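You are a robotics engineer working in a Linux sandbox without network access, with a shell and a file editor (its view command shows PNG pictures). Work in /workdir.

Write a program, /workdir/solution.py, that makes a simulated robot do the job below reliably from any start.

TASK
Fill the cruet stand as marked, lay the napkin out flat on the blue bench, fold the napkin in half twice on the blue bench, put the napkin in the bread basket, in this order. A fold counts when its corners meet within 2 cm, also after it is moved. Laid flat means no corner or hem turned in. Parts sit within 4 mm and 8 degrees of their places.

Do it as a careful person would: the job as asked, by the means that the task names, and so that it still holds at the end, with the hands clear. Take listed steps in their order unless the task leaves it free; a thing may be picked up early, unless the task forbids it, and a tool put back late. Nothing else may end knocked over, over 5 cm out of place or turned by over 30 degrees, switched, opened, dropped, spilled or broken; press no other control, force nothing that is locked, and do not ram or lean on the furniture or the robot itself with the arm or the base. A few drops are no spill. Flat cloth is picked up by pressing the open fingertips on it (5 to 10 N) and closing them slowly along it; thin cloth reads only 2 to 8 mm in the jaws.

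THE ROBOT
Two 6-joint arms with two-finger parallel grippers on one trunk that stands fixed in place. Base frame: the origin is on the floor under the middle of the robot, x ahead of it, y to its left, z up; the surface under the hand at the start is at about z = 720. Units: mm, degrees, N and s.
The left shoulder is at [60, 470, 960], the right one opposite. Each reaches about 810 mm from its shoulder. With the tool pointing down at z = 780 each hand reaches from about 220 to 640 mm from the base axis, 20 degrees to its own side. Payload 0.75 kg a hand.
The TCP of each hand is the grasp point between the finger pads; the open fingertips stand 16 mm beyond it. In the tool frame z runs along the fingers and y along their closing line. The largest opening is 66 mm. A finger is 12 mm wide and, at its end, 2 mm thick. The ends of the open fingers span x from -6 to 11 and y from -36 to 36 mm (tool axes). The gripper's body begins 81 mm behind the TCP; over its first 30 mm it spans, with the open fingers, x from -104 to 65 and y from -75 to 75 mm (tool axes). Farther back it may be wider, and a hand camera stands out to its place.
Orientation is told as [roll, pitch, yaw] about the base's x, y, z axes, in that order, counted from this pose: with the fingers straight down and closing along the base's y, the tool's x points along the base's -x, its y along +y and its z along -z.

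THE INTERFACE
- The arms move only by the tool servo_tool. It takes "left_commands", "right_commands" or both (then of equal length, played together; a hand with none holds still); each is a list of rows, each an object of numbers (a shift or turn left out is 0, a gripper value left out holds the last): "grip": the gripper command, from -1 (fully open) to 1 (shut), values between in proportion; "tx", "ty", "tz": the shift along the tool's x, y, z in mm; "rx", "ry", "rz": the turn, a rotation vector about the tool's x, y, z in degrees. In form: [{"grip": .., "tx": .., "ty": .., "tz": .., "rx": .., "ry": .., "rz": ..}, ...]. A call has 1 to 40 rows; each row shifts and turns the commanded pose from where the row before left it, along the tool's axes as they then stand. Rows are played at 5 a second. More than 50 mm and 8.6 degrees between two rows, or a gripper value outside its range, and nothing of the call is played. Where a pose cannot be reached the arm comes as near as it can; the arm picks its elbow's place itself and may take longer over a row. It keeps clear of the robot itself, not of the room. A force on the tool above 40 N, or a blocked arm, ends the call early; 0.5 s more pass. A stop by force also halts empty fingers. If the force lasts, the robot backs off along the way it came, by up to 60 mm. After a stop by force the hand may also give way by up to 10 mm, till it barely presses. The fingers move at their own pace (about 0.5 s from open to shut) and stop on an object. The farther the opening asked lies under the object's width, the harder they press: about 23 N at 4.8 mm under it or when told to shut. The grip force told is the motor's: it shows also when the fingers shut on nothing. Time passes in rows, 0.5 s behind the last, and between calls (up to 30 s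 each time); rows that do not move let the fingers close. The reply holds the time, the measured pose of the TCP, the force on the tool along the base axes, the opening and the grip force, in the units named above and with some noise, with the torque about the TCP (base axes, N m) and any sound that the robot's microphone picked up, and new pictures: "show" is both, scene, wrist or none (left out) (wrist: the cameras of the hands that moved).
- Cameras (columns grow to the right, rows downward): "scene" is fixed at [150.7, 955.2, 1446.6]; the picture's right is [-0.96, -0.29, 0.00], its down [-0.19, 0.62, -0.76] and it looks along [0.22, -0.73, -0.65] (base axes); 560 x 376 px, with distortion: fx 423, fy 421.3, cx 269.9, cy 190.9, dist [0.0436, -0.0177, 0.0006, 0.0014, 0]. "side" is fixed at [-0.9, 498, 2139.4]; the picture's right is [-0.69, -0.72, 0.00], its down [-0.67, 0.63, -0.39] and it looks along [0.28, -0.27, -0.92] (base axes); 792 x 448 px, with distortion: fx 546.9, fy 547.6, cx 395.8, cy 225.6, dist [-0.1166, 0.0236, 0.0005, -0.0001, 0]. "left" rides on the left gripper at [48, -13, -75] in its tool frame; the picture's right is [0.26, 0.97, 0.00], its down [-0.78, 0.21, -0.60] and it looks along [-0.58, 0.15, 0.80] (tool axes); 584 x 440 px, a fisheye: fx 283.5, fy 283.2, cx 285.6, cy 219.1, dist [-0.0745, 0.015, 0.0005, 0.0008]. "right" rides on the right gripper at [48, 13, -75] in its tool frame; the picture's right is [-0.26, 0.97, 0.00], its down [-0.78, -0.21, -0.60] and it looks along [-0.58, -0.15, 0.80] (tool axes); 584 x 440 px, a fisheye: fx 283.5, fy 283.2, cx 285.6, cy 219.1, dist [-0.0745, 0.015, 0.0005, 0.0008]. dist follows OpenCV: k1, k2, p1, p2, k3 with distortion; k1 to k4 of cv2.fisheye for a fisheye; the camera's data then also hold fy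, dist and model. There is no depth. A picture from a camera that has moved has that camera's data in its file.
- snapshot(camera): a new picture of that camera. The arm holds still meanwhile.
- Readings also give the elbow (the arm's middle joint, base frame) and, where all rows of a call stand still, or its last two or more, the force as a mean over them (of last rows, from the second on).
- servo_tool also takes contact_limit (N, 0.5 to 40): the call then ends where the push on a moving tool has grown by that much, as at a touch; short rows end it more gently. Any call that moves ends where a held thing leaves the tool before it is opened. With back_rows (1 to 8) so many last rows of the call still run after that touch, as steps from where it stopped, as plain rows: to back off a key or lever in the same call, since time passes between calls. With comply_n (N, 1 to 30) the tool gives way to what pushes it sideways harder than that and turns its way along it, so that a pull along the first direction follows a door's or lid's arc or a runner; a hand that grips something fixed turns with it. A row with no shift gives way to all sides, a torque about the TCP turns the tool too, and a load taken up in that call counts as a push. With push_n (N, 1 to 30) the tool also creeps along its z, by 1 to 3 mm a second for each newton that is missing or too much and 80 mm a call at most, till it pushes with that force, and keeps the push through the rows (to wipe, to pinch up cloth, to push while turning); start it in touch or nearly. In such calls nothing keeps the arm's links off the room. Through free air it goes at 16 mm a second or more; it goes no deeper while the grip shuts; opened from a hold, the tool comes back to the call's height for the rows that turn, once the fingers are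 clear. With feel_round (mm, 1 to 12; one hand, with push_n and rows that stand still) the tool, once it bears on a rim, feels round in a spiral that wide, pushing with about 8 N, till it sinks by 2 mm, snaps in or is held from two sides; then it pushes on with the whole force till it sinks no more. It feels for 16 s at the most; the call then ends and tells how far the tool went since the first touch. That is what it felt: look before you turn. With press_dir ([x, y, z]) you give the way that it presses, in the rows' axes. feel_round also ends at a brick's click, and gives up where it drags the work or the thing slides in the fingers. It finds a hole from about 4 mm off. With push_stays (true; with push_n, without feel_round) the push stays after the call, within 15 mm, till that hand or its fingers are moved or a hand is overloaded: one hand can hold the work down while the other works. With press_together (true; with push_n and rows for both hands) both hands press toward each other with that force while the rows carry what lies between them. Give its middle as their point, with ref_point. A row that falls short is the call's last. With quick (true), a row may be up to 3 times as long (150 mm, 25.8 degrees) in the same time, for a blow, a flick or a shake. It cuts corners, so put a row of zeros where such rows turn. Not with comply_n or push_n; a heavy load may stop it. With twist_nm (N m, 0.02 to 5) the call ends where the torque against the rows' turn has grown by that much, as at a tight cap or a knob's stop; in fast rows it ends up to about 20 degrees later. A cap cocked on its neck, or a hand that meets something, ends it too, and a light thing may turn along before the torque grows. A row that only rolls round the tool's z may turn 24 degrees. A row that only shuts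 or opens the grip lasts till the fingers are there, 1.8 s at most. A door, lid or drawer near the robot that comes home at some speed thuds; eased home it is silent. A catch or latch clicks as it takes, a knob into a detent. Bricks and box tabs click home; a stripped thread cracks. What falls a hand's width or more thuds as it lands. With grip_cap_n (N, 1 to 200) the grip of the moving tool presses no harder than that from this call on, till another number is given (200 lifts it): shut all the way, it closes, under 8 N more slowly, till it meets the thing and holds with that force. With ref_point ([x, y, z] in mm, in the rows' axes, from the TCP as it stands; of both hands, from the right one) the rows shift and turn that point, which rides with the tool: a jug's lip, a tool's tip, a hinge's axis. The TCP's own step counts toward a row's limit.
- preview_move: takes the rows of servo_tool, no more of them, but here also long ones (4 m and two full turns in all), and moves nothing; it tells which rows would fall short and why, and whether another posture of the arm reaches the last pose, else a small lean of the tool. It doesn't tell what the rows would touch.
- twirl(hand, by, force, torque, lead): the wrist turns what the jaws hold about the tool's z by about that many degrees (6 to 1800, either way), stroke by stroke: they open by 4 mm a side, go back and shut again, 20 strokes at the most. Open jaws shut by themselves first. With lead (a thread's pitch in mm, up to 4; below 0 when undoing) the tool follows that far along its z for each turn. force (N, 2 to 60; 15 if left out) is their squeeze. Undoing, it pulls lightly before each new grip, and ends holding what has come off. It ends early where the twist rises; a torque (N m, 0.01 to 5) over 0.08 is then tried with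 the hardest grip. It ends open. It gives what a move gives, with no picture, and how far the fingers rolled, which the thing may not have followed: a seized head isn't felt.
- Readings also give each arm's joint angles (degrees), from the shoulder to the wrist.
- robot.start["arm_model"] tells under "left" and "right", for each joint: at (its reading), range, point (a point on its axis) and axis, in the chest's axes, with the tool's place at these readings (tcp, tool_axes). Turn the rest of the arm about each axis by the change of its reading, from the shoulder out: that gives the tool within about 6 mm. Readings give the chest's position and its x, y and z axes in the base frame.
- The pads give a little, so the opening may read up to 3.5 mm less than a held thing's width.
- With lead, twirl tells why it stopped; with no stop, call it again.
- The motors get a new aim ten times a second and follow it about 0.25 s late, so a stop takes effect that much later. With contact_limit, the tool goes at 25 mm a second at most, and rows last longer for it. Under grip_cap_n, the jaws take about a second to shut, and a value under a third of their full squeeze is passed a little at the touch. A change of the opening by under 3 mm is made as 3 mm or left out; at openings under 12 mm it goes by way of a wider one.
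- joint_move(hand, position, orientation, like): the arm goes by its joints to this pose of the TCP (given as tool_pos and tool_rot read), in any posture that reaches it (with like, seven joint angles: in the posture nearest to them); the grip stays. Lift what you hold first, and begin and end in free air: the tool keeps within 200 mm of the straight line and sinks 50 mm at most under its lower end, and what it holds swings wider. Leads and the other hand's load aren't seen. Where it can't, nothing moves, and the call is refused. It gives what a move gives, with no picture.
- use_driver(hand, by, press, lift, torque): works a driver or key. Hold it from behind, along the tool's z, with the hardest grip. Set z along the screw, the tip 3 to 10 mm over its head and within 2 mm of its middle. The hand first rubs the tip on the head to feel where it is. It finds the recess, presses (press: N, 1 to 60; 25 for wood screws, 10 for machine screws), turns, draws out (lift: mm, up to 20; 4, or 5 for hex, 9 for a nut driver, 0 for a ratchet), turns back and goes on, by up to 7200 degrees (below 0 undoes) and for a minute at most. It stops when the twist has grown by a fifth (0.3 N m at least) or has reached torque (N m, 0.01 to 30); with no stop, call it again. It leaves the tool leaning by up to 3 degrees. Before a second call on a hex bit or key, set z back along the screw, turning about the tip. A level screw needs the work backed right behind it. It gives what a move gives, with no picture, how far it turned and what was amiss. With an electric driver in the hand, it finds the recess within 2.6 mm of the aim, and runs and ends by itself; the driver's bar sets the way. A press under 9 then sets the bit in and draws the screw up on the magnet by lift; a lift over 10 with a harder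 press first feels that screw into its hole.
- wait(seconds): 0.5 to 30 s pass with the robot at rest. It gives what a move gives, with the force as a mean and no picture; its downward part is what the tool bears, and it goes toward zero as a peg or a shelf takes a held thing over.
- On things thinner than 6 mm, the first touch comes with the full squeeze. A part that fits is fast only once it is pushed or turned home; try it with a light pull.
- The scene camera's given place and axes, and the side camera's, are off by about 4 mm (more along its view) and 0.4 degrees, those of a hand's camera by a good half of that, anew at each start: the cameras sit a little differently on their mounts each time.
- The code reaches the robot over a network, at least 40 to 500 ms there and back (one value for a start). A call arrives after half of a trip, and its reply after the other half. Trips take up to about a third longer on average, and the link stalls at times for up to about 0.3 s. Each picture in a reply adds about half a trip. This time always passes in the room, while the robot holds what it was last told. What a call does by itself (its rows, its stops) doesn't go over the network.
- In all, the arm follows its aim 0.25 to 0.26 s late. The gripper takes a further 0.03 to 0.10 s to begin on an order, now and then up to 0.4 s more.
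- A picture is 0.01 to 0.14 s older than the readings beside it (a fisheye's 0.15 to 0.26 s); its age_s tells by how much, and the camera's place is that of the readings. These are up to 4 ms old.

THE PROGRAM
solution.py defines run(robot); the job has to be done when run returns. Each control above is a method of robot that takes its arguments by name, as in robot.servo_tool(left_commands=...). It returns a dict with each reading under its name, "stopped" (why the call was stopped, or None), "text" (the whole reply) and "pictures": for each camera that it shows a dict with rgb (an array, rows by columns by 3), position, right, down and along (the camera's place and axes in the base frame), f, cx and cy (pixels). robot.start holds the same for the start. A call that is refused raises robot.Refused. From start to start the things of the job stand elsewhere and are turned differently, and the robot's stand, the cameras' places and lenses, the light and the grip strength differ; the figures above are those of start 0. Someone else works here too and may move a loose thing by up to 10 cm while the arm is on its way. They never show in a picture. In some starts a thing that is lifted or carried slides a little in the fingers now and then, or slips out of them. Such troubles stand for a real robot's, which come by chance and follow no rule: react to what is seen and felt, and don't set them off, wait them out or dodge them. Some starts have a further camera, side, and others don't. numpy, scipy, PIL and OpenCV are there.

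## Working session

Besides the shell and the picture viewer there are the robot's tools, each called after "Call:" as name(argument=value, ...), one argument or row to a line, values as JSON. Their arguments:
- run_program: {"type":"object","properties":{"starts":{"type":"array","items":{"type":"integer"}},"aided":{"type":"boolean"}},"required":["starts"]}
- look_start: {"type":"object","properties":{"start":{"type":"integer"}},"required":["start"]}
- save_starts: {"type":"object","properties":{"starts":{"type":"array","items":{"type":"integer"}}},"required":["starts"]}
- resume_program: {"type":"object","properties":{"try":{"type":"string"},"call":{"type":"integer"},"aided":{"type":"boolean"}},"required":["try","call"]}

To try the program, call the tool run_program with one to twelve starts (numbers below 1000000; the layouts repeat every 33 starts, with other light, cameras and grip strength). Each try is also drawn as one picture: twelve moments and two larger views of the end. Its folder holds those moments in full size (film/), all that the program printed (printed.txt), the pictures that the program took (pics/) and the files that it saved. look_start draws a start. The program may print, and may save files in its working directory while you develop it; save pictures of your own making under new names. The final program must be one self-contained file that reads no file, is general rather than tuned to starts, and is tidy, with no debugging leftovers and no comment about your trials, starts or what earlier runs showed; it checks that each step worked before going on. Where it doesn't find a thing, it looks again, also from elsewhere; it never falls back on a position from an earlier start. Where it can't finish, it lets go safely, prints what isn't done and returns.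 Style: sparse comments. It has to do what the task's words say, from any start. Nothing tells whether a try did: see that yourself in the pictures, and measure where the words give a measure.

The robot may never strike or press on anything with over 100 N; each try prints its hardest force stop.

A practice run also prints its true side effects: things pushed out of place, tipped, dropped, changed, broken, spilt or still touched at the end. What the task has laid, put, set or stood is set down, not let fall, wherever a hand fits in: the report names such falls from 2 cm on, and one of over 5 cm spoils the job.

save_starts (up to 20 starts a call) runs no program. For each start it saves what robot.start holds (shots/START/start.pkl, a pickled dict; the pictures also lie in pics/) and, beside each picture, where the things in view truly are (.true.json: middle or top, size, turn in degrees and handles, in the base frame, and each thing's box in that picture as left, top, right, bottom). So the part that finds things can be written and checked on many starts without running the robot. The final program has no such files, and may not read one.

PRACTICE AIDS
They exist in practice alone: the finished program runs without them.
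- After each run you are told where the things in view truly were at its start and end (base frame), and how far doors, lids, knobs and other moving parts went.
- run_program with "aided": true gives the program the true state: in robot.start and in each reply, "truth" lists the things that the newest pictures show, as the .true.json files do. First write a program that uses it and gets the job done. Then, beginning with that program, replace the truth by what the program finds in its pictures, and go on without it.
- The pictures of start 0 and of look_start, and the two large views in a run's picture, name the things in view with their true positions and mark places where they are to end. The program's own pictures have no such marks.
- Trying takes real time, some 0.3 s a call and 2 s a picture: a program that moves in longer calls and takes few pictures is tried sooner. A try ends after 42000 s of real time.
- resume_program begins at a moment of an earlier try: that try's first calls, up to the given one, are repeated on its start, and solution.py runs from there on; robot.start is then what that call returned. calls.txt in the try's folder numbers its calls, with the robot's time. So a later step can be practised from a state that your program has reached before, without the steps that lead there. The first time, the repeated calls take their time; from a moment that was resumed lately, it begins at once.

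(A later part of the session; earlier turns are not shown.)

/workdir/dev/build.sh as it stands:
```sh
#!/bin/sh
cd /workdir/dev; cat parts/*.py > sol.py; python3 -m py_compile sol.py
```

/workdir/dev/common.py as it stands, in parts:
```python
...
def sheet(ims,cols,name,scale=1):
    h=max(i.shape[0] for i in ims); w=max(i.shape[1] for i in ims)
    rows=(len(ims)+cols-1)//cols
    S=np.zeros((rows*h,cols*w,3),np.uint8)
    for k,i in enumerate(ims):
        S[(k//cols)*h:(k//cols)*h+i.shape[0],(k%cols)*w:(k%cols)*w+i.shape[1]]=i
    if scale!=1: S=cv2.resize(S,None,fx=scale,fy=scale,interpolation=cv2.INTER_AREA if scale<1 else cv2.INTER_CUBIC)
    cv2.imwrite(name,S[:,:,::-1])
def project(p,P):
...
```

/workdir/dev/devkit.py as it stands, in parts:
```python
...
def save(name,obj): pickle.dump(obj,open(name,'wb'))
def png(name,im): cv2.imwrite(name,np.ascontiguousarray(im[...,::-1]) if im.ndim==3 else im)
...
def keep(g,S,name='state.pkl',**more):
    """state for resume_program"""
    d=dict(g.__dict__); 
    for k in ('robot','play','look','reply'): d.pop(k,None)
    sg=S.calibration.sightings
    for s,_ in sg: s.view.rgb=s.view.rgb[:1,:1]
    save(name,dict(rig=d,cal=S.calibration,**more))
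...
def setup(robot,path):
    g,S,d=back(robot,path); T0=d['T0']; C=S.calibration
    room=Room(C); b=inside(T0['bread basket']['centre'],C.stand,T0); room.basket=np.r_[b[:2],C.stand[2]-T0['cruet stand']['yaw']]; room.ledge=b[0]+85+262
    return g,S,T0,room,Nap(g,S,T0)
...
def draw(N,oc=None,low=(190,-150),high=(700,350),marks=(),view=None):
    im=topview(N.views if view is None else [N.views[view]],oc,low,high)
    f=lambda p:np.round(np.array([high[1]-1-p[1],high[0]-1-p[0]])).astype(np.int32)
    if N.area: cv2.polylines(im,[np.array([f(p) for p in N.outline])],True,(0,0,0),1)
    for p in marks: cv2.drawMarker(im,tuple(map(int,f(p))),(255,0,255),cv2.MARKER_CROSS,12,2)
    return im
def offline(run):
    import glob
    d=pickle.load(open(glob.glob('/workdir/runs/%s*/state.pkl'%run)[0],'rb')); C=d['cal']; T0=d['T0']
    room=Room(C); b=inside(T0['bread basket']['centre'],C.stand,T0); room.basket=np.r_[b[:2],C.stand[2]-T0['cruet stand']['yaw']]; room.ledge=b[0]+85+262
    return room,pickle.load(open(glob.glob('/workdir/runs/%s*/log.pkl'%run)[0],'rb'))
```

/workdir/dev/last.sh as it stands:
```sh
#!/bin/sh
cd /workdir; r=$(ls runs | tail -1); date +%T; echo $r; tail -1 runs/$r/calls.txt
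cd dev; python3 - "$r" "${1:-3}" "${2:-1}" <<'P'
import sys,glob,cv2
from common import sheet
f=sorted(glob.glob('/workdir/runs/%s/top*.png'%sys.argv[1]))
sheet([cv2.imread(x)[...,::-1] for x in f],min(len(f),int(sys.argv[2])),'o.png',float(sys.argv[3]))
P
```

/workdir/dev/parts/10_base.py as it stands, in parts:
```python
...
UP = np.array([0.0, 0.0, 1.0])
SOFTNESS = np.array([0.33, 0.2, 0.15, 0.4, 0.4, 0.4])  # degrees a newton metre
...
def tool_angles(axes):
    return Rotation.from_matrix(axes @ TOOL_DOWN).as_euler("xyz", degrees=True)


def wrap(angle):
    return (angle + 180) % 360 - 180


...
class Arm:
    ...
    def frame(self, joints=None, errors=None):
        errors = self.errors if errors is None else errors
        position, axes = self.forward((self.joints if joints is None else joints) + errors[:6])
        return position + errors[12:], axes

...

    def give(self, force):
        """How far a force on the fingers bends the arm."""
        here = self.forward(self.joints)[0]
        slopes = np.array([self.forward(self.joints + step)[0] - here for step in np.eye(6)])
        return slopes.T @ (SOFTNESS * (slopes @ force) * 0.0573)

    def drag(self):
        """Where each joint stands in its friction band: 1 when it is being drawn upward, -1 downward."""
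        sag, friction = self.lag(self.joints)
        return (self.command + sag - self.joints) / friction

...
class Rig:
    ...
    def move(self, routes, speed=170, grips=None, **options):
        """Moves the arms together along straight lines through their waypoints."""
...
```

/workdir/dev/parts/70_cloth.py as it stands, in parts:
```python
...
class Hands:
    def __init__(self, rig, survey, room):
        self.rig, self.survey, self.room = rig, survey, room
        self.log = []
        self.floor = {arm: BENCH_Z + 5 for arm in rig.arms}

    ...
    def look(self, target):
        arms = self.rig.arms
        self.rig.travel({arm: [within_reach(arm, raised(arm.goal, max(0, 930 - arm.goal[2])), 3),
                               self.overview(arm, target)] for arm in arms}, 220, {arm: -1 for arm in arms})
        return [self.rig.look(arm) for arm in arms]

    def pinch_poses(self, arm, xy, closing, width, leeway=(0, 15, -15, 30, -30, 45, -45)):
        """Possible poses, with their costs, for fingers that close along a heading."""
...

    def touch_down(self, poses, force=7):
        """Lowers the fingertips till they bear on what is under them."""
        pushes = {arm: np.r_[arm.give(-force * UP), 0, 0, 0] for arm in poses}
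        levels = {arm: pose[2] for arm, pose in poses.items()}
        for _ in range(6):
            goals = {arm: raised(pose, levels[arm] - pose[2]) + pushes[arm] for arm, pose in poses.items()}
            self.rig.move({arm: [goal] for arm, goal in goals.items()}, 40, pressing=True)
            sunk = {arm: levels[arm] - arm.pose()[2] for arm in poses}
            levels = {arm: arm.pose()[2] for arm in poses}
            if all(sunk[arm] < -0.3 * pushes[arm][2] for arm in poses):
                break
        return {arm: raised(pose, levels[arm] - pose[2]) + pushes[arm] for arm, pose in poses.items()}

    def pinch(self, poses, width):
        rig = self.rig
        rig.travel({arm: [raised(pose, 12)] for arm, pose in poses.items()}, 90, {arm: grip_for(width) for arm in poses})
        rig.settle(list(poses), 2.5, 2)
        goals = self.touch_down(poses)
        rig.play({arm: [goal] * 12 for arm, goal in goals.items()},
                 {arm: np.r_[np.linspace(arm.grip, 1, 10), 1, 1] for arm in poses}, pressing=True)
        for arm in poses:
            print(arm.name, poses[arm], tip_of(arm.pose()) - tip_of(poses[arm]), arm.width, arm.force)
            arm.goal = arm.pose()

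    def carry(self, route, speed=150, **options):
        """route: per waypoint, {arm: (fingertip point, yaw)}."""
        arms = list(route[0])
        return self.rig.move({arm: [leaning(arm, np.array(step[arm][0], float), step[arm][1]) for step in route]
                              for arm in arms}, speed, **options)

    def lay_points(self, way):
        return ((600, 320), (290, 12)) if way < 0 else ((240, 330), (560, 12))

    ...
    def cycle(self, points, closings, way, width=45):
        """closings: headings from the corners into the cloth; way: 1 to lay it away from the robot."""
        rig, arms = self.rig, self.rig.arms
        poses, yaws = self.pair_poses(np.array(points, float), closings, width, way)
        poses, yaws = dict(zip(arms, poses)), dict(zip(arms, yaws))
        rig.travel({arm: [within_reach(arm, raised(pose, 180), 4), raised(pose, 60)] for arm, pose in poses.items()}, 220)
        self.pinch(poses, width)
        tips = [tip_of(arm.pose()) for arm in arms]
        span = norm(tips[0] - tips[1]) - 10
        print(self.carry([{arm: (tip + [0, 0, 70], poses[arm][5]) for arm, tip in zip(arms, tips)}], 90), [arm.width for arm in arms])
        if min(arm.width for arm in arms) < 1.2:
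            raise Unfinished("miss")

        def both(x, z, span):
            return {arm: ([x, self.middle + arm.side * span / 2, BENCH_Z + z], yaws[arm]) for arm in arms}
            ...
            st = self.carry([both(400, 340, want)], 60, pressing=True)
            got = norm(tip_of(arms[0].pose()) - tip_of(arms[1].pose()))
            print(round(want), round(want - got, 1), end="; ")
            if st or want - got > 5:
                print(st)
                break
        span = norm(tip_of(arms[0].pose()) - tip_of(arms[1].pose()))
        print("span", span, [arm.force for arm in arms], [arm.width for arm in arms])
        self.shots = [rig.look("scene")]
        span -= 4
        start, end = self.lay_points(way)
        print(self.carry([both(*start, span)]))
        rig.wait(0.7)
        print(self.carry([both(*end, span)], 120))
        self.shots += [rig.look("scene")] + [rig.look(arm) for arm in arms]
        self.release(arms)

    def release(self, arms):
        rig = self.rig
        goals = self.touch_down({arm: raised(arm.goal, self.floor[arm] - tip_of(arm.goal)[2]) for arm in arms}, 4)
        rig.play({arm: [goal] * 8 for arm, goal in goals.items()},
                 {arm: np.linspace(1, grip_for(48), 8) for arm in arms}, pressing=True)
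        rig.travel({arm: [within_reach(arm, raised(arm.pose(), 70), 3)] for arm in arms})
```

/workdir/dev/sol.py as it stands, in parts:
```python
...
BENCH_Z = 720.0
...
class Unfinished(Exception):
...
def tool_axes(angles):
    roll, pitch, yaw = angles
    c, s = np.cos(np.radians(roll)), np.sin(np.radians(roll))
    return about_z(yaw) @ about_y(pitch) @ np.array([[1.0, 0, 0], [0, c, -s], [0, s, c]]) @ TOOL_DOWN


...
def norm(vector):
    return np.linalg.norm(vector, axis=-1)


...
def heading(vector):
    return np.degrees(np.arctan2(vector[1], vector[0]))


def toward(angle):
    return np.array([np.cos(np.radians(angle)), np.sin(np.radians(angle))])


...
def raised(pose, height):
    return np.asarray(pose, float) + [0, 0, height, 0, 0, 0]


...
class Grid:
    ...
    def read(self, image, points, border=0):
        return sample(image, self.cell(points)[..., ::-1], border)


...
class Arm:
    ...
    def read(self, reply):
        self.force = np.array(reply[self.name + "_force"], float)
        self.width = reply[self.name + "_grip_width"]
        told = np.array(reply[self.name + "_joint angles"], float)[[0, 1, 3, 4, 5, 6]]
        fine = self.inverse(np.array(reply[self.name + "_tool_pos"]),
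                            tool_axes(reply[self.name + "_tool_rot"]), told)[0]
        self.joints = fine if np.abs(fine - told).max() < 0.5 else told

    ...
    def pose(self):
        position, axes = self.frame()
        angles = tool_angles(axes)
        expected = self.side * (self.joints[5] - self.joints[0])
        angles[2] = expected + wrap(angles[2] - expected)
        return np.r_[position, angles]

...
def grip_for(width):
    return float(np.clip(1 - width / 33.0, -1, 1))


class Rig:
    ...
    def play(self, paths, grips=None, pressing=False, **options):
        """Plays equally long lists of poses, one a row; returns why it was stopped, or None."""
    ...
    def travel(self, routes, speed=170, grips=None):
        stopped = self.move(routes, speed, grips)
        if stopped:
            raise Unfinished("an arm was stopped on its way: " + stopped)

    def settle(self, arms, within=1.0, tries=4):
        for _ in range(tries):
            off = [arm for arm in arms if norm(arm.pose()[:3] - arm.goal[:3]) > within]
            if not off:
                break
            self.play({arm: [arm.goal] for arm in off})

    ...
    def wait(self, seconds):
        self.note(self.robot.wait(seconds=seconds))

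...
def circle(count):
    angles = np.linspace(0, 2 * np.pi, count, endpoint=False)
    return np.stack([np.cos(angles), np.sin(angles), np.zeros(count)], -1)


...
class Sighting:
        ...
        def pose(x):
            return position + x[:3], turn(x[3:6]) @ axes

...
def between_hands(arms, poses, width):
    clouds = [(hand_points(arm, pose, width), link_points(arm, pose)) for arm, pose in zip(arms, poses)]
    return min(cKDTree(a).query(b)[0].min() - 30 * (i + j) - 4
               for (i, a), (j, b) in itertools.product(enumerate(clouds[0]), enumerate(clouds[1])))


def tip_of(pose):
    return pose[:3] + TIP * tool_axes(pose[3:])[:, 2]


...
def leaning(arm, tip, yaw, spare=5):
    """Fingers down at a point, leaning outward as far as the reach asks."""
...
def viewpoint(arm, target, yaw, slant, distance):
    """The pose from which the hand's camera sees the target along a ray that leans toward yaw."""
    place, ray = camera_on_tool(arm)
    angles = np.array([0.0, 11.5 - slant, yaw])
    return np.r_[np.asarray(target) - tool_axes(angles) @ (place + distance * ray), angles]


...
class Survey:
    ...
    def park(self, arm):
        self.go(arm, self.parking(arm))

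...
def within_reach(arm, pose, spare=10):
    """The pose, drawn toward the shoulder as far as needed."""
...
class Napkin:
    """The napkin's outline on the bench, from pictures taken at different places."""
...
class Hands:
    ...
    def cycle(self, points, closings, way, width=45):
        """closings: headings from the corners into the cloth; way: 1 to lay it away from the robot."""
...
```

Call:
resume_program(
  try="021_start0",
  call=146,
  aided=true,
)

```text
start 0: the program crashed; ended at 215 s after 6 calls; force stops 0; side effects: cs napkin is still touched; picture: runs/026_start0/film.png
truly, at the start (base frame, mm): cruet stand middle [320.0, 361.0, 798.0], turned -67.0 degrees; oil flask middle [430.0, 620.0, 783.0], turned -153.0 degrees; vinegar flask middle [584.0, 507.0, 783.0], turned 114.0 degrees; salt shaker middle [603.0, 321.0, 752.0], turned -137.0 degrees; pepper shaker middle [499.0, 333.0, 752.0], turned 139.0 degrees; toothpick pot middle [489.0, 464.0, 753.0], turned 77.0 degrees; napkin middle [479.0, 103.0, 743.0], its own corners [[418.0, 142.0, 724.0], [473.0, 30.0, 730.0], [584.0, 75.0, 725.0], [467.0, 248.0, 722.0]], 25% lying open; blue bench top [440.0, 110.0, 720.0], turned -90.0 degrees; bread basket top [355.0, -210.0, 726.0], turned -90.0 degrees; bread basket middle [355.0, -210.0, 735.0], turned -90.0 degrees
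truly, at the end (base frame, mm): cruet stand middle [320.0, 361.0, 798.0], turned -67.0 degrees; oil flask middle [430.0, 620.0, 783.0], turned -153.0 degrees; vinegar flask middle [584.0, 507.0, 783.0], turned 114.0 degrees; salt shaker middle [603.0, 321.0, 752.0], turned -137.0 degrees; pepper shaker middle [499.0, 333.0, 752.0], turned 139.0 degrees; toothpick pot middle [489.0, 464.0, 753.0], turned 77.0 degrees; napkin middle [452.0, 96.0, 738.0], its own corners [[521.0, 238.0, 740.0], [553.0, -50.0, 739.0], [268.0, -11.0, 721.0], [393.0, 170.0, 751.0]], 62% lying open; blue bench top [440.0, 110.0, 720.0], turned -90.0 degrees; bread basket middle [355.0, -210.0, 735.0], turned -90.0 degrees; leaflet middle [827.0, 56.0, 903.0], turned -90.0 degrees
left [402. 180. 741.   0.   0.  10.] [1.7 1.  3.5] 4.2 [-0.9  0.6  6.3]
right [298. -22. 741.   0.   0. 123.] [-0.2  0.9  1.5] 5.7 [ 0.6 -0.8  3.3]
None [1.9, 0.0]
miss
Traceback (most recent call last):
  File "solution.py", line 10, in run
    for k,v in enumerate(H.shots): png('top3%d.png'%k,v.rgb)
                         ^^^^^^^
AttributeError: 'Hands' object has no attribute 'shots'
```

```bash
cd /workdir; dev/last.sh 3 0.9
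```

```text
17:04:39
026_start0
152 214.6 s servo_toolTraceback (most recent call last):
  File "<stdin>", line 4, in <module>
  File "/workdir/dev/common.py", line 14, in sheet
    h=max(i.shape[0] for i in ims); w=max(i.shape[1] for i in ims)
ValueError: max() iterable argument is empty
```

View /workdir/dev/o.png

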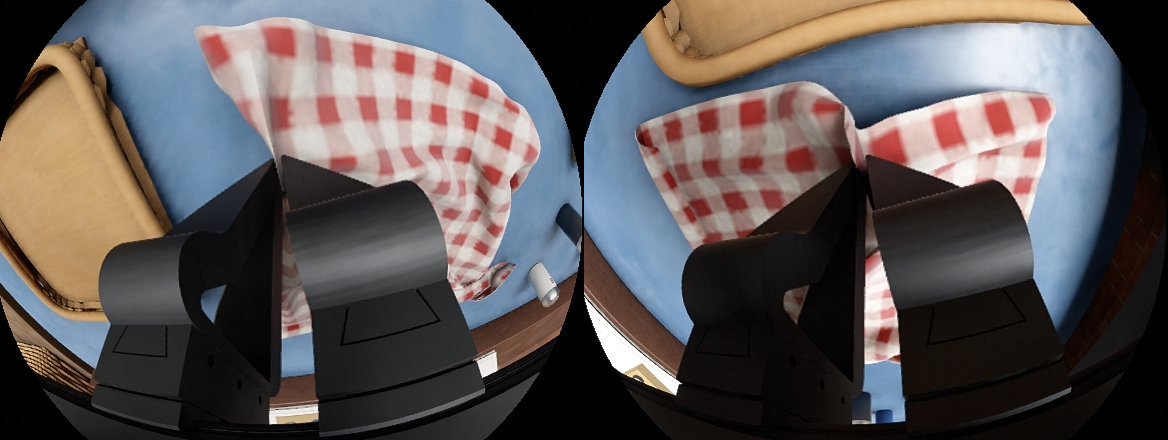

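```bash
cd /workdir; python3 - <<'E'
s=open('/workdir/dev/parts/70_cloth.py').read()
a=s.index("    def pinch(self"); b=s.index("    def carry")
s=s[:a]+'''    def pinch(self, poses, inward, width):
        """Presses the open fingertips on the cloth and draws the outer one up to the inner one."""
        rig = self.rig
        rig.travel({arm: [raised(pose, 12)] for arm, pose in poses.items()}, 90, {arm: grip_for(width) for arm in poses})
        rig.settle(list(poses), 2.5, 2)
        goals = self.touch_down(poses)
        done = np.r_[np.linspace(0, 1, 11)[1:], 1, 1]
        paths = {}
        for arm, goal in goals.items():
            closing = tool_axes(goal[3:])[:, 1]
            paths[arm] = goal + done[:, None] * np.r_[closing * np.sign(closing[:2] @ inward[arm]) * width / 2, 0, 0, 0]
        rig.play(paths, {arm: arm.grip + done * (1 - arm.grip) for arm in poses}, pressing=True)
        self.shots += [rig.look(arm) for arm in poses]
        for arm in poses:
            print(arm.name, poses[arm], tip_of(arm.pose()) - tip_of(poses[arm]), arm.width, arm.force)
        rig.play({arm: [raised(arm.pose(), rise) for rise in (-2, 1, 1, 1, 3)] for arm in poses}, pressing=True)
        print([(arm.width, tip_of(arm.pose())[2].round(1)) for arm in poses])

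'''+s[b:]
s=s.replace("self.pinch(poses, width)","self.pinch(poses, {arm: toward(closing) for arm, closing in zip(arms, closings)}, width)")
s=s.replace("self.shots = [rig.look(\"scene\")]","self.shots += [rig.look(\"scene\")]").replace("self.log = []","self.shots = []")
open('/workdir/dev/parts/70_cloth.py','w').write(s)
E
dev/build.sh
```

```text
(no output)
```

Call:
resume_program(
  try="021_start0",
  call=146,
  aided=true,
)

```text
start 0: the program ran to its end; ended at 215 s after 9 calls; force stops 0; side effects: cs napkin is still touched; picture: runs/027_start0/film.png
truly, at the start (base frame, mm): cruet stand middle [320.0, 361.0, 798.0], turned -67.0 degrees; oil flask middle [430.0, 620.0, 783.0], turned -153.0 degrees; vinegar flask middle [584.0, 507.0, 783.0], turned 114.0 degrees; salt shaker middle [603.0, 321.0, 752.0], turned -137.0 degrees; pepper shaker middle [499.0, 333.0, 752.0], turned 139.0 degrees; toothpick pot middle [489.0, 464.0, 753.0], turned 77.0 degrees; napkin middle [479.0, 103.0, 743.0], its own corners [[418.0, 142.0, 724.0], [473.0, 30.0, 730.0], [584.0, 75.0, 725.0], [467.0, 248.0, 722.0]], 25% lying open; blue bench top [440.0, 110.0, 720.0], turned -90.0 degrees; bread basket top [355.0, -210.0, 726.0], turned -90.0 degrees; bread basket middle [355.0, -210.0, 735.0], turned -90.0 degrees
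truly, at the end (base frame, mm): cruet stand middle [320.0, 361.0, 798.0], turned -67.0 degrees; oil flask middle [430.0, 620.0, 783.0], turned -153.0 degrees; vinegar flask middle [584.0, 507.0, 783.0], turned 114.0 degrees; salt shaker middle [603.0, 321.0, 752.0], turned -137.0 degrees; pepper shaker middle [499.0, 333.0, 752.0], turned 139.0 degrees; toothpick pot middle [489.0, 464.0, 753.0], turned 77.0 degrees; napkin middle [454.0, 83.0, 742.0], its own corners [[511.0, 226.0, 742.0], [560.0, -57.0, 739.0], [275.0, -21.0, 721.0], [392.0, 150.0, 757.0]], 58% lying open; blue bench top [440.0, 110.0, 720.0], turned -90.0 degrees; bread basket middle [355.0, -210.0, 735.0], turned -90.0 degrees; leaflet middle [827.0, 56.0, 903.0], turned -90.0 degrees
left [402. 180. 741.   0.   0.  10.] [  4.5 -21.7   3.2] 1.9 [-4.2  5.6  8.7]
right [298. -22. 741.   0.   0. 123.] [16.  11.   1.3] 0.0 [-5.4 -8.9 10. ]
[(1.7, np.float64(731.6)), (0.0, np.float64(731.7))]
None [1.7, 0.0]
miss
```

```bash
cd /workdir; dev/last.sh 4 0.8
```

```text
17:06:42
027_start0
155 215.5 s servo_tool
```

View /workdir/dev/o.png

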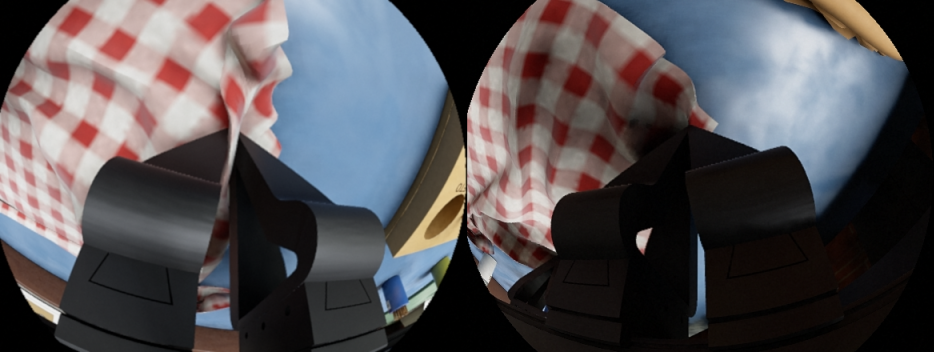

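```bash
cd /workdir; python3 - <<'E'
s=open('/workdir/dev/parts/10_base.py').read()
a=s.index("    def give"); b=s.index("    def drag")
s=s[:a]+'''    def give(self, force):
        """How far a force on the fingers shifts and turns the tool."""
        here, axes = self.frame()
        slopes = np.array([self.frame(self.joints + step)[0] - here for step in np.eye(6)])
        there, bent = self.frame(self.joints + SOFTNESS * (slopes @ force) * 0.0573)
        return np.r_[there - here, wrap(tool_angles(bent) - tool_angles(axes))]

'''+s[b:]
open('/workdir/dev/parts/10_base.py','w').write(s)
s=open('/workdir/dev/parts/70_cloth.py').read()
a=s.index("    def touch_down"); b=s.index("    def pinch(self")
s=s[:a]+'''    def touch_down(self, poses, force=7):
        """Lowers the fingertips till both bear on what is under them; returns the goals that keep them so."""
        pushes = {arm: arm.give(-force * UP) for arm in poses}
        goals = {arm: pose + pushes[arm] for arm, pose in poses.items()}
        for _ in range(6):
            self.rig.move({arm: [goal] for arm, goal in goals.items()}, 40, pressing=True)
            done = True
            for arm, pose in poses.items():
                now = arm.pose()
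                held, roll = now[2] - goals[arm][2], pose[3] - now[3]
                if held < -0.6 * pushes[arm][2]:
                    goals[arm][2], done = now[2] + pushes[arm][2], False
                if abs(roll) > 0.2:
                    goals[arm][3], done = goals[arm][3] + roll, False
            if done:
                break
        return goals

'''+s[b:]
open('/workdir/dev/parts/70_cloth.py','w').write(s)
E
cat > solution.py <<'E'
import sys; sys.path.insert(0,'/workdir/dev')
from devkit import *
def trial(g,H,arm,nap,roll,width=45,force=7,move=0,inset=38):
    oc=nap()[:,:2]; d=toward(30); xy=oc[2]+inset*d
    pose=H.pinch_poses(arm,xy,30,width,(0,))[0][1]; pose[3]+=roll
    g.travel({arm:[raised(pose,12)]},150,{arm:grip_for(width)}); g.settle([arm],2.5,2)
    goal=H.touch_down({arm:pose},force)[arm]; r0=arm.pose()[3]; f0=arm.force[2]
    done=np.r_[np.linspace(0,1,11)[1:],1,1]
    g.play({arm:goal+done[:,None]*np.r_[d*move*width/2,0,0,0,0]},{arm:arm.grip+done*(1-arm.grip)},pressing=True)
    w1=arm.width; r1=arm.pose()[3]; arm.goal=arm.pose(); z=tip_of(arm.pose())[2]
    st=g.move({arm:[raised(arm.goal,35)]},60); w3=arm.width
    print('roll %.1f w%d F%d mv%d: got %.2f %.2f f %.0f z %.1f | w %.1f %.1f'%(roll,width,force,move,r0,r1,f0,z,w1,w3),oc[2].round(),st and st[:40])
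    g.move({arm:[raised(goal,3)]},60,pressing=True); g.play({arm:[raised(goal,3)]*4},{arm:np.linspace(1,grip_for(width),4)},pressing=True); arm.goal=arm.pose(); g.move({arm:[raised(pose,50)]},120)
def run(robot):
    g,S,T0,room,nap=setup(robot,'021_start0'); L,R=g.arms; H=Hands(g,S,room); H.middle=85
    g.travel({R:[[300,-20,900,0,0,120]]})
    for r,f,m in [(0,7,0),(1,7,0),(-1,7,0),(0,7,1),(2,7,0),(-2,7,0),(0,4,0),(2,14,0),(-2,14,0),(0,14,0),(0,7,0)]: trial(g,H,R,nap,r,force=f,move=m)
    png('top.png',g.look(R).rgb)
E
dev/build.sh
```

```text
(no output)
```

Call:
resume_program(
  try="021_start0",
  call=146,
  aided=true,
)

```text
start 0: the program crashed; ended at 257 s after 42 calls; force stops 0; side effects: none; picture: runs/028_start0/film.png
truly, at the start (base frame, mm): cruet stand middle [320.0, 361.0, 798.0], turned -67.0 degrees; oil flask middle [430.0, 620.0, 783.0], turned -153.0 degrees; vinegar flask middle [584.0, 507.0, 783.0], turned 114.0 degrees; salt shaker middle [603.0, 321.0, 752.0], turned -137.0 degrees; pepper shaker middle [499.0, 333.0, 752.0], turned 139.0 degrees; toothpick pot middle [489.0, 464.0, 753.0], turned 77.0 degrees; napkin middle [479.0, 103.0, 743.0], its own corners [[418.0, 142.0, 724.0], [473.0, 30.0, 730.0], [584.0, 75.0, 725.0], [467.0, 248.0, 722.0]], 25% lying open; blue bench top [440.0, 110.0, 720.0], turned -90.0 degrees; bread basket top [355.0, -210.0, 726.0], turned -90.0 degrees; bread basket middle [355.0, -210.0, 735.0], turned -90.0 degrees
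truly, at the end (base frame, mm): cruet stand middle [320.0, 361.0, 798.0], turned -67.0 degrees; oil flask middle [430.0, 620.0, 783.0], turned -153.0 degrees; vinegar flask middle [584.0, 507.0, 783.0], turned 114.0 degrees; salt shaker middle [603.0, 321.0, 752.0], turned -137.0 degrees; pepper shaker middle [499.0, 333.0, 752.0], turned 139.0 degrees; toothpick pot middle [489.0, 464.0, 753.0], turned 77.0 degrees; napkin middle [412.0, 62.0, 726.0], its own corners [[516.0, 215.0, 736.0], [515.0, -74.0, 738.0], [233.0, -66.0, 724.0], [364.0, 188.0, 721.0]], 63% lying open; blue bench top [440.0, 110.0, 720.0], turned -90.0 degrees; bread basket middle [355.0, -210.0, 735.0], turned -90.0 degrees
roll 0.0 w45 F7 mv0: got 0.01 0.21 f 18 z 726.2 | w 2.1 1.9 [265. -44.] None
roll 1.0 w45 F7 mv0: got 1.20 0.49 f 14 z 726.3 | w 1.5 1.5 [256. -46.] None
roll -1.0 w45 F7 mv0: got -1.20 -1.09 f 19 z 726.6 | w 1.9 1.9 [268. -49.] None
roll 0.0 w45 F7 mv1: got -0.16 0.19 f 9 z 726.3 | w 2.1 2.1 [240. -60.] None
Traceback (most recent call last):
  File "solution.py", line 17, in run
    for r,f,m in [(0,7,0),(1,7,0),(-1,7,0),(0,7,1),(2,7,0),(-2,7,0),(0,4,0),(2,14,0),(-2,14,0),(0,14,0),(0,7,0)]: trial(g,H,R,nap,r,force=f,move=m)
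                                                                                                                  ~~~~~^^^^^^^^^^^^^^^^^^^^^^^^^^^^
  File "solution.py", line 5, in trial
    pose=H.pinch_poses(arm,xy,30,width,(0,))[0][1]; pose[3]+=roll
         ~~~~~~~~~~~~~~~~~~~~~~~~~~~~~~~~~~~^^^
IndexError: list index out of range
```

```bash
cd /workdir
cat > solution.py <<'E'
import sys; sys.path.insert(0,'/workdir/dev')
from devkit import *
def run(robot):
    g,S,T0,room,nap=setup(robot,'021_start0'); L,R=g.arms; H=Hands(g,S,room); H.middle=85
    try:
        H.cycle([(402,180),(298,-24)],[-80,33],-1)
        V=H.look(np.array([400,90.])); oc=nap('free'); png('top.png',draw(Napkin(V,room),oc,view=1)); png('top0.png',g.look('side').rgb[:,150:650])
        save('log.pkl',dict(views=V,oc=oc)); keep(g,S,T0=T0)
    except Unfinished as e: print(e)
    for k,v in enumerate(H.shots): png('top3%d.png'%k,v.rgb)
E
```

```text
(no output)
```

Call:
resume_program(
  try="021_start0",
  call=146,
  aided=true,
)

```text
start 0: the program ran to its end; ended at 238 s after 29 calls; force stops 0; side effects: none; picture: runs/029_start0/film.png
truly, at the start (base frame, mm): cruet stand middle [320.0, 361.0, 798.0], turned -67.0 degrees; oil flask middle [430.0, 620.0, 783.0], turned -153.0 degrees; vinegar flask middle [584.0, 507.0, 783.0], turned 114.0 degrees; salt shaker middle [603.0, 321.0, 752.0], turned -137.0 degrees; pepper shaker middle [499.0, 333.0, 752.0], turned 139.0 degrees; toothpick pot middle [489.0, 464.0, 753.0], turned 77.0 degrees; napkin middle [479.0, 103.0, 743.0], its own corners [[418.0, 142.0, 724.0], [473.0, 30.0, 730.0], [584.0, 75.0, 725.0], [467.0, 248.0, 722.0]], 25% lying open; blue bench top [440.0, 110.0, 720.0], turned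 -90.0 degrees; bread basket top [355.0, -210.0, 726.0], turned -90.0 degrees; bread basket middle [355.0, -210.0, 735.0], turned -90.0 degrees
truly, at the end (base frame, mm): cruet stand middle [320.0, 361.0, 798.0], turned -67.0 degrees; oil flask middle [430.0, 620.0, 783.0], turned -153.0 degrees; vinegar flask middle [584.0, 507.0, 783.0], turned 114.0 degrees; salt shaker middle [603.0, 321.0, 752.0], turned -137.0 degrees; pepper shaker middle [499.0, 333.0, 752.0], turned 139.0 degrees; toothpick pot middle [489.0, 464.0, 753.0], turned 77.0 degrees; napkin middle [397.0, 125.0, 726.0], its own corners [[518.0, 272.0, 724.0], [575.0, 29.0, 724.0], [267.0, -24.0, 728.0], [315.0, 157.0, 724.0]], 67% lying open; blue bench top [440.0, 110.0, 720.0], turned -90.0 degrees; bread basket top [355.0, -210.0, 726.0], turned -90.0 degrees; bread basket middle [355.0, -210.0, 735.0], turned -90.0 degrees
left [402. 180. 741.   0.   0.  10.] [  6.  -21.4   3.1] 3.0 [-4.7  7.  14.4]
right [298. -24. 741.   0.   0. 123.] [14.9 11.4  1.1] 2.5 [-5.7 -8.9 11.9]
[(2.1, np.float64(730.8)), (2.1, np.float64(731.0))]
None [2.1, 2.1]
None
195 3.7; 205 6.7; None
span 198.54676457965135 [array([ 7.4, -7.3,  4.4]), array([ 6.5, 12.1,  4.2])] [2.3, 3.2]
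None
None
free [[522, 268, 724], [574, 23, 724], [264, -23, 728], [316, 157, 724]] 0.67 755.0
```

```bash
cd /workdir; dev/last.sh 4 0.8
```

```text
17:13:46
029_start0
175 238.2 s snapshot
```

View /workdir/dev/o.png

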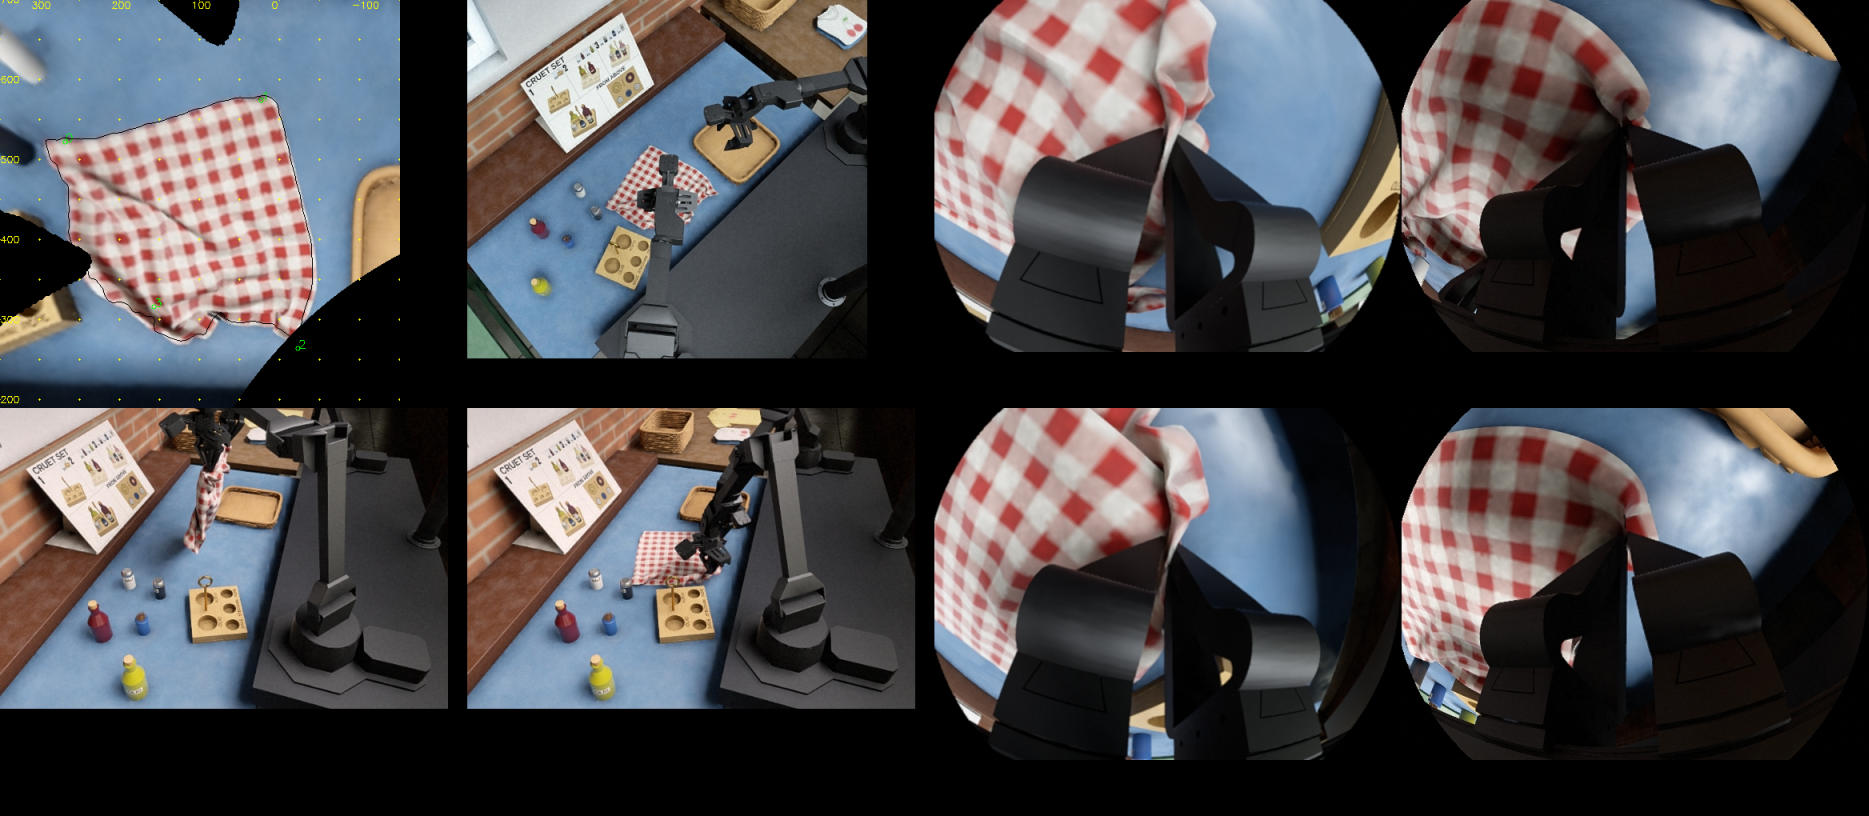

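```bash
cd /workdir/dev; python3 - <<'E'
from devkit import *
from common import sheet
room,d=offline('029'); V=d['views']; oc=d['oc']
ims=[]
for v in V:
    im=cv2.resize(v.rgb,None,fx=3,fy=3,interpolation=cv2.INTER_CUBIC); px=(v.project(oc)+.5)*3
    for k,p in enumerate(px): cv2.circle(im,tuple(p.astype(int)),4,(0,255,0),1)
    c=px.mean(0).astype(int); ims.append(im[max(0,c[1]-350):c[1]+350,max(0,c[0]-400):c[0]+400]); print(v.position)
sheet(ims,2,'o.png',1)
E
```

```text
[ 236.9  253.8 1096.1]
[ 265.2 -102.9 1097.2]
```

View /workdir/dev/o.png

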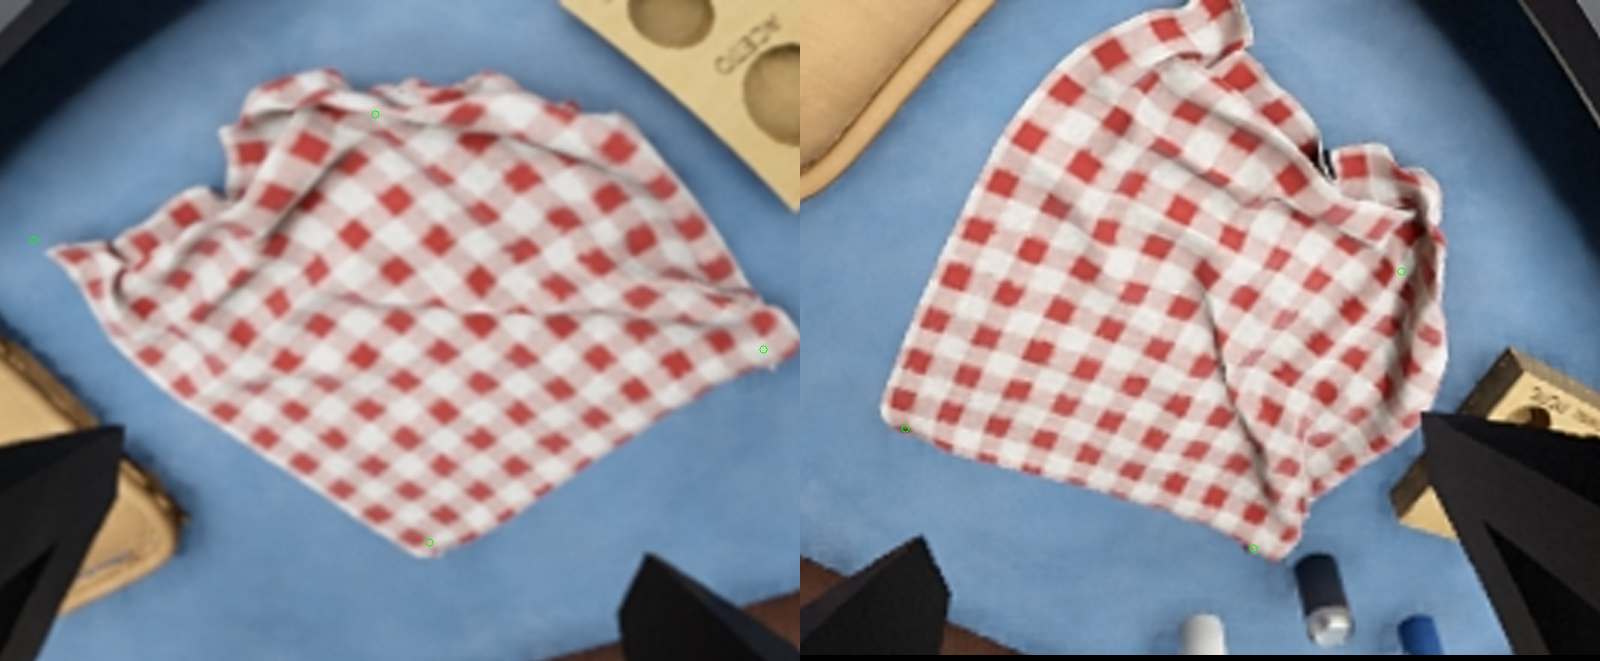

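```bash
cd /workdir; cat > solution.py <<'E'
import sys; sys.path.insert(0,'/workdir/dev')
from devkit import *
def run(robot):
    g,S,T0,room,nap=setup(robot,'029_start0'); L,R=g.arms; H=Hands(g,S,room); H.middle=85
    oc=nap('now'); k=0; S.park(R)
    for arm,c,views in [(L,0,[(-20,30,130),(-70,45,130),(-130,35,150)]),(R,1,[(30,35,130),(90,50,130),(60,15,130)])]:
        for yaw,slant,dist in views:
            pose=within_reach(arm,viewpoint(arm,oc[c],yaw,slant,dist+25),4)
            g.travel({arm:[raised(pose,70),pose]}); v=g.look(arm); px=v.project(oc[c])
            im=cv2.resize(v.rgb,None,fx=2,fy=2,interpolation=cv2.INTER_CUBIC); p=(px*2+1).astype(int); cv2.circle(im,tuple(p),4,(0,255,0),1)
            png('top%d.png'%k,im[max(0,p[1]-220):p[1]+180,max(0,p[0]-250):p[0]+250]); k+=1
        S.park(arm)
E
```

```text
(no output)
```

Call:
resume_program(
  try="029_start0",
  call=175,
  aided=true,
)

```text
start 0: the program ran to its end; ended at 270 s after 17 calls; force stops 0; side effects: none; picture: runs/030_start0/film.png
truly, at the start (base frame, mm): cruet stand middle [320.0, 361.0, 798.0], turned -67.0 degrees; oil flask middle [430.0, 620.0, 783.0], turned -153.0 degrees; vinegar flask middle [584.0, 507.0, 783.0], turned 114.0 degrees; salt shaker middle [603.0, 321.0, 752.0], turned -137.0 degrees; pepper shaker middle [499.0, 333.0, 752.0], turned 139.0 degrees; toothpick pot middle [489.0, 464.0, 753.0], turned 77.0 degrees; napkin middle [479.0, 103.0, 743.0], its own corners [[418.0, 142.0, 724.0], [473.0, 30.0, 730.0], [584.0, 75.0, 725.0], [467.0, 248.0, 722.0]], 25% lying open; blue bench top [440.0, 110.0, 720.0], turned -90.0 degrees; bread basket top [355.0, -210.0, 726.0], turned -90.0 degrees; bread basket middle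 [355.0, -210.0, 735.0], turned -90.0 degrees
truly, at the end (base frame, mm): cruet stand middle [320.0, 361.0, 798.0], turned -67.0 degrees; oil flask middle [430.0, 620.0, 783.0], turned -153.0 degrees; vinegar flask middle [584.0, 507.0, 783.0], turned 114.0 degrees; salt shaker middle [603.0, 321.0, 752.0], turned -137.0 degrees; pepper shaker middle [499.0, 333.0, 752.0], turned 139.0 degrees; toothpick pot middle [489.0, 464.0, 753.0], turned 77.0 degrees; napkin middle [397.0, 125.0, 726.0], its own corners [[518.0, 272.0, 724.0], [575.0, 29.0, 724.0], [267.0, -24.0, 728.0], [315.0, 157.0, 724.0]], 67% lying open; blue bench top [440.0, 110.0, 720.0], turned -90.0 degrees; bread basket top [355.0, -210.0, 726.0], turned -90.0 degrees
now [[522, 268, 724], [574, 23, 724], [264, -23, 728], [316, 157, 724]] 0.67 755.0
```

```bash
cd /workdir; dev/last.sh 3 1
```

```text
17:17:44
030_start0
192 270.0 s servo_tool
```

View /workdir/dev/o.png

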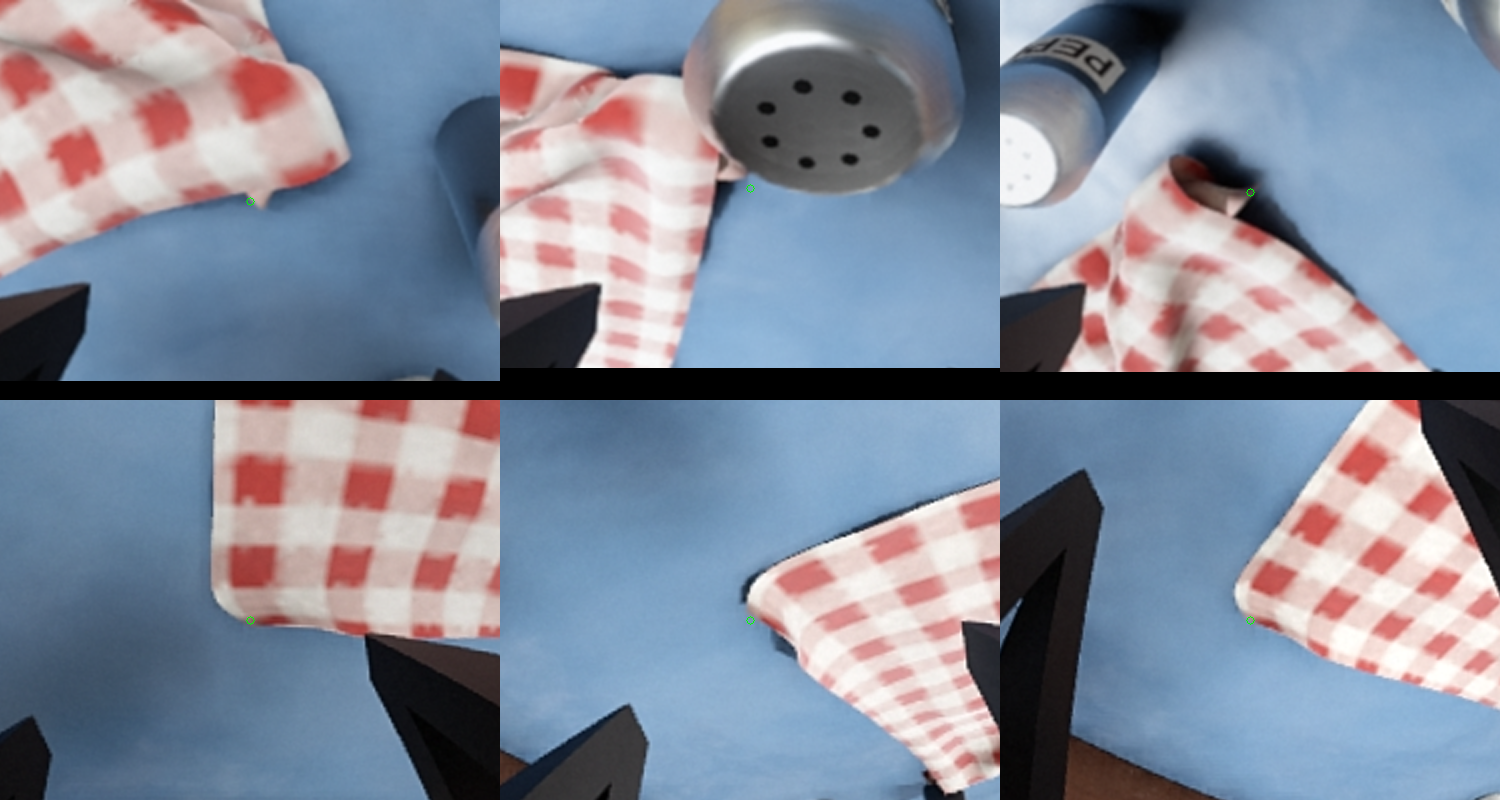

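```bash
cd /workdir; python3 - <<'E'
s=open('/workdir/dev/parts/70_cloth.py').read()
a=s.index("    def lay_points"); b=s.index("    def release")
s=s[:a]+'''    def pair(self, middle, across, span, height, yaws):
        """Poses for both hands, with the fingertips on a level line."""
        return [leaning(arm, np.r_[middle + arm.side * span / 2 * toward(across), BENCH_Z + height], yaw)
                for arm, yaw in zip(self.rig.arms, yaws)]

    def lay_points(self, way):
        return ((570, 320), (258, 12)) if way < 0 else ((215, 310), (505, 12))

    def pair_poses(self, points, closings, width, way):
        arms = self.rig.arms
        options = [self.pinch_poses(arm, xy, closing, width)[:8] for arm, xy, closing in zip(arms, points, closings)]
        held = points + width / 2 * np.array([toward(closing) for closing in closings])
        span, across = norm(held[0] - held[1]) - 10, heading(held[0] - held[1])
        start = np.r_[held.mean(0), across, 70]
        end = np.array([400, self.middle, across + wrap(90 - across), 340])
        for (_, a), (_, b) in sorted(itertools.product(*options), key=lambda pair: pair[0][0] + pair[1][0]):
            turns = np.array([wrap(-arm.side * (90 + 45 * way) - closing) for arm, closing in zip(arms, closings)])
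            yaws = np.array([a[5], b[5]])
            route = [self.pair(at[:2], at[2], span, at[3], yaws + f * turns)
                     for f, at in zip(np.linspace(0, 1, 5), np.linspace(start, end, 5))]
            later = [self.pair([x, self.middle], 90, span, z, yaws + turns) for x, z in self.lay_points(way)]
            if all(between_hands(arms, poses, width) > 10 and all(map(in_reach, arms, poses, (3, 3)))
                   and min(map(self.room.clearance, arms, poses, (4, 4))) > 4 for poses in [(a, b)] + route + later):
                return (a, b), yaws + turns, span, route
        raise Unfinished("no plan")

    def carry(self, route, speed=150, **options):
        return self.rig.move(dict(zip(self.rig.arms, zip(*route))), speed, **options)

    def cycle(self, points, closings, way, width=45):
        """closings: headings from the corners into the cloth; way: 1 to lay it away from the robot."""
        rig, arms = self.rig, self.rig.arms
        poses, yaws, span, route = self.pair_poses(np.array(points, float), closings, width, way)
        poses = dict(zip(arms, poses))
        rig.travel({arm: [within_reach(arm, raised(pose, 180), 4), raised(pose, 60)] for arm, pose in poses.items()}, 220)
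        self.pinch(poses, {arm: toward(closing) for arm, closing in zip(arms, closings)}, width)
        print(self.carry(route[:1], 90), [arm.width for arm in arms])
        if min(arm.width for arm in arms) < 1.2:
            raise Unfinished("miss")
        print(self.carry(route[1:]))
        for want in np.arange(span + 10, 310, 10):
            st = self.carry([self.pair([400, self.middle], 90, want, 340, yaws)], 60, pressing=True)
            got = norm(tip_of(arms[0].pose()) - tip_of(arms[1].pose()))
            print(round(want), round(want - got, 1), end="; ")
            if st or want - got > 5:
                print(st)
                break
        span = norm(tip_of(arms[0].pose()) - tip_of(arms[1].pose()))
        print("span", span, [arm.force for arm in arms], [arm.width for arm in arms])
        self.shots += [rig.look("side")]
        start, end = (self.pair([x, self.middle], 90, span - 4, z, yaws) for x, z in self.lay_points(way))
        print(self.carry([start]))
        rig.wait(0.7)
        self.shots += [rig.look("scene")]
        print(self.carry([end], 120))
        self.shots += [rig.look(arm) for arm in arms]
        self.release(arms)

'''+s[b:]
a=s.index("    def carry(self, route, speed=150, **options):\n        \"\"\"route"); b=s.index("    def pair(self")
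s=s[:a]+s[b:]
open('/workdir/dev/parts/70_cloth.py','w').write(s)
E
dev/build.sh
cat > solution.py <<'E'
import sys; sys.path.insert(0,'/workdir/dev')
from devkit import *
def run(robot):
    g,S,T0,room,nap=setup(robot,'029_start0'); L,R=g.arms; H=Hands(g,S,room); H.middle=85
    try:
        H.cycle([(305,-4),(546,19)],[30,146],-1)
        V=H.look(np.array([380,90.])); oc=nap('free'); png('top.png',draw(Napkin(V,room),oc,view=1)); png('top0.png',g.look('side').rgb[:,150:650])
        save('log.pkl',dict(views=V,oc=oc)); keep(g,S,T0=T0)
    except Unfinished as e: print(e)
    for k,v in enumerate(H.shots): png('top3%d.png'%k,v.rgb[:,-642:][:,:584])
E
```

```text
(no output)
```

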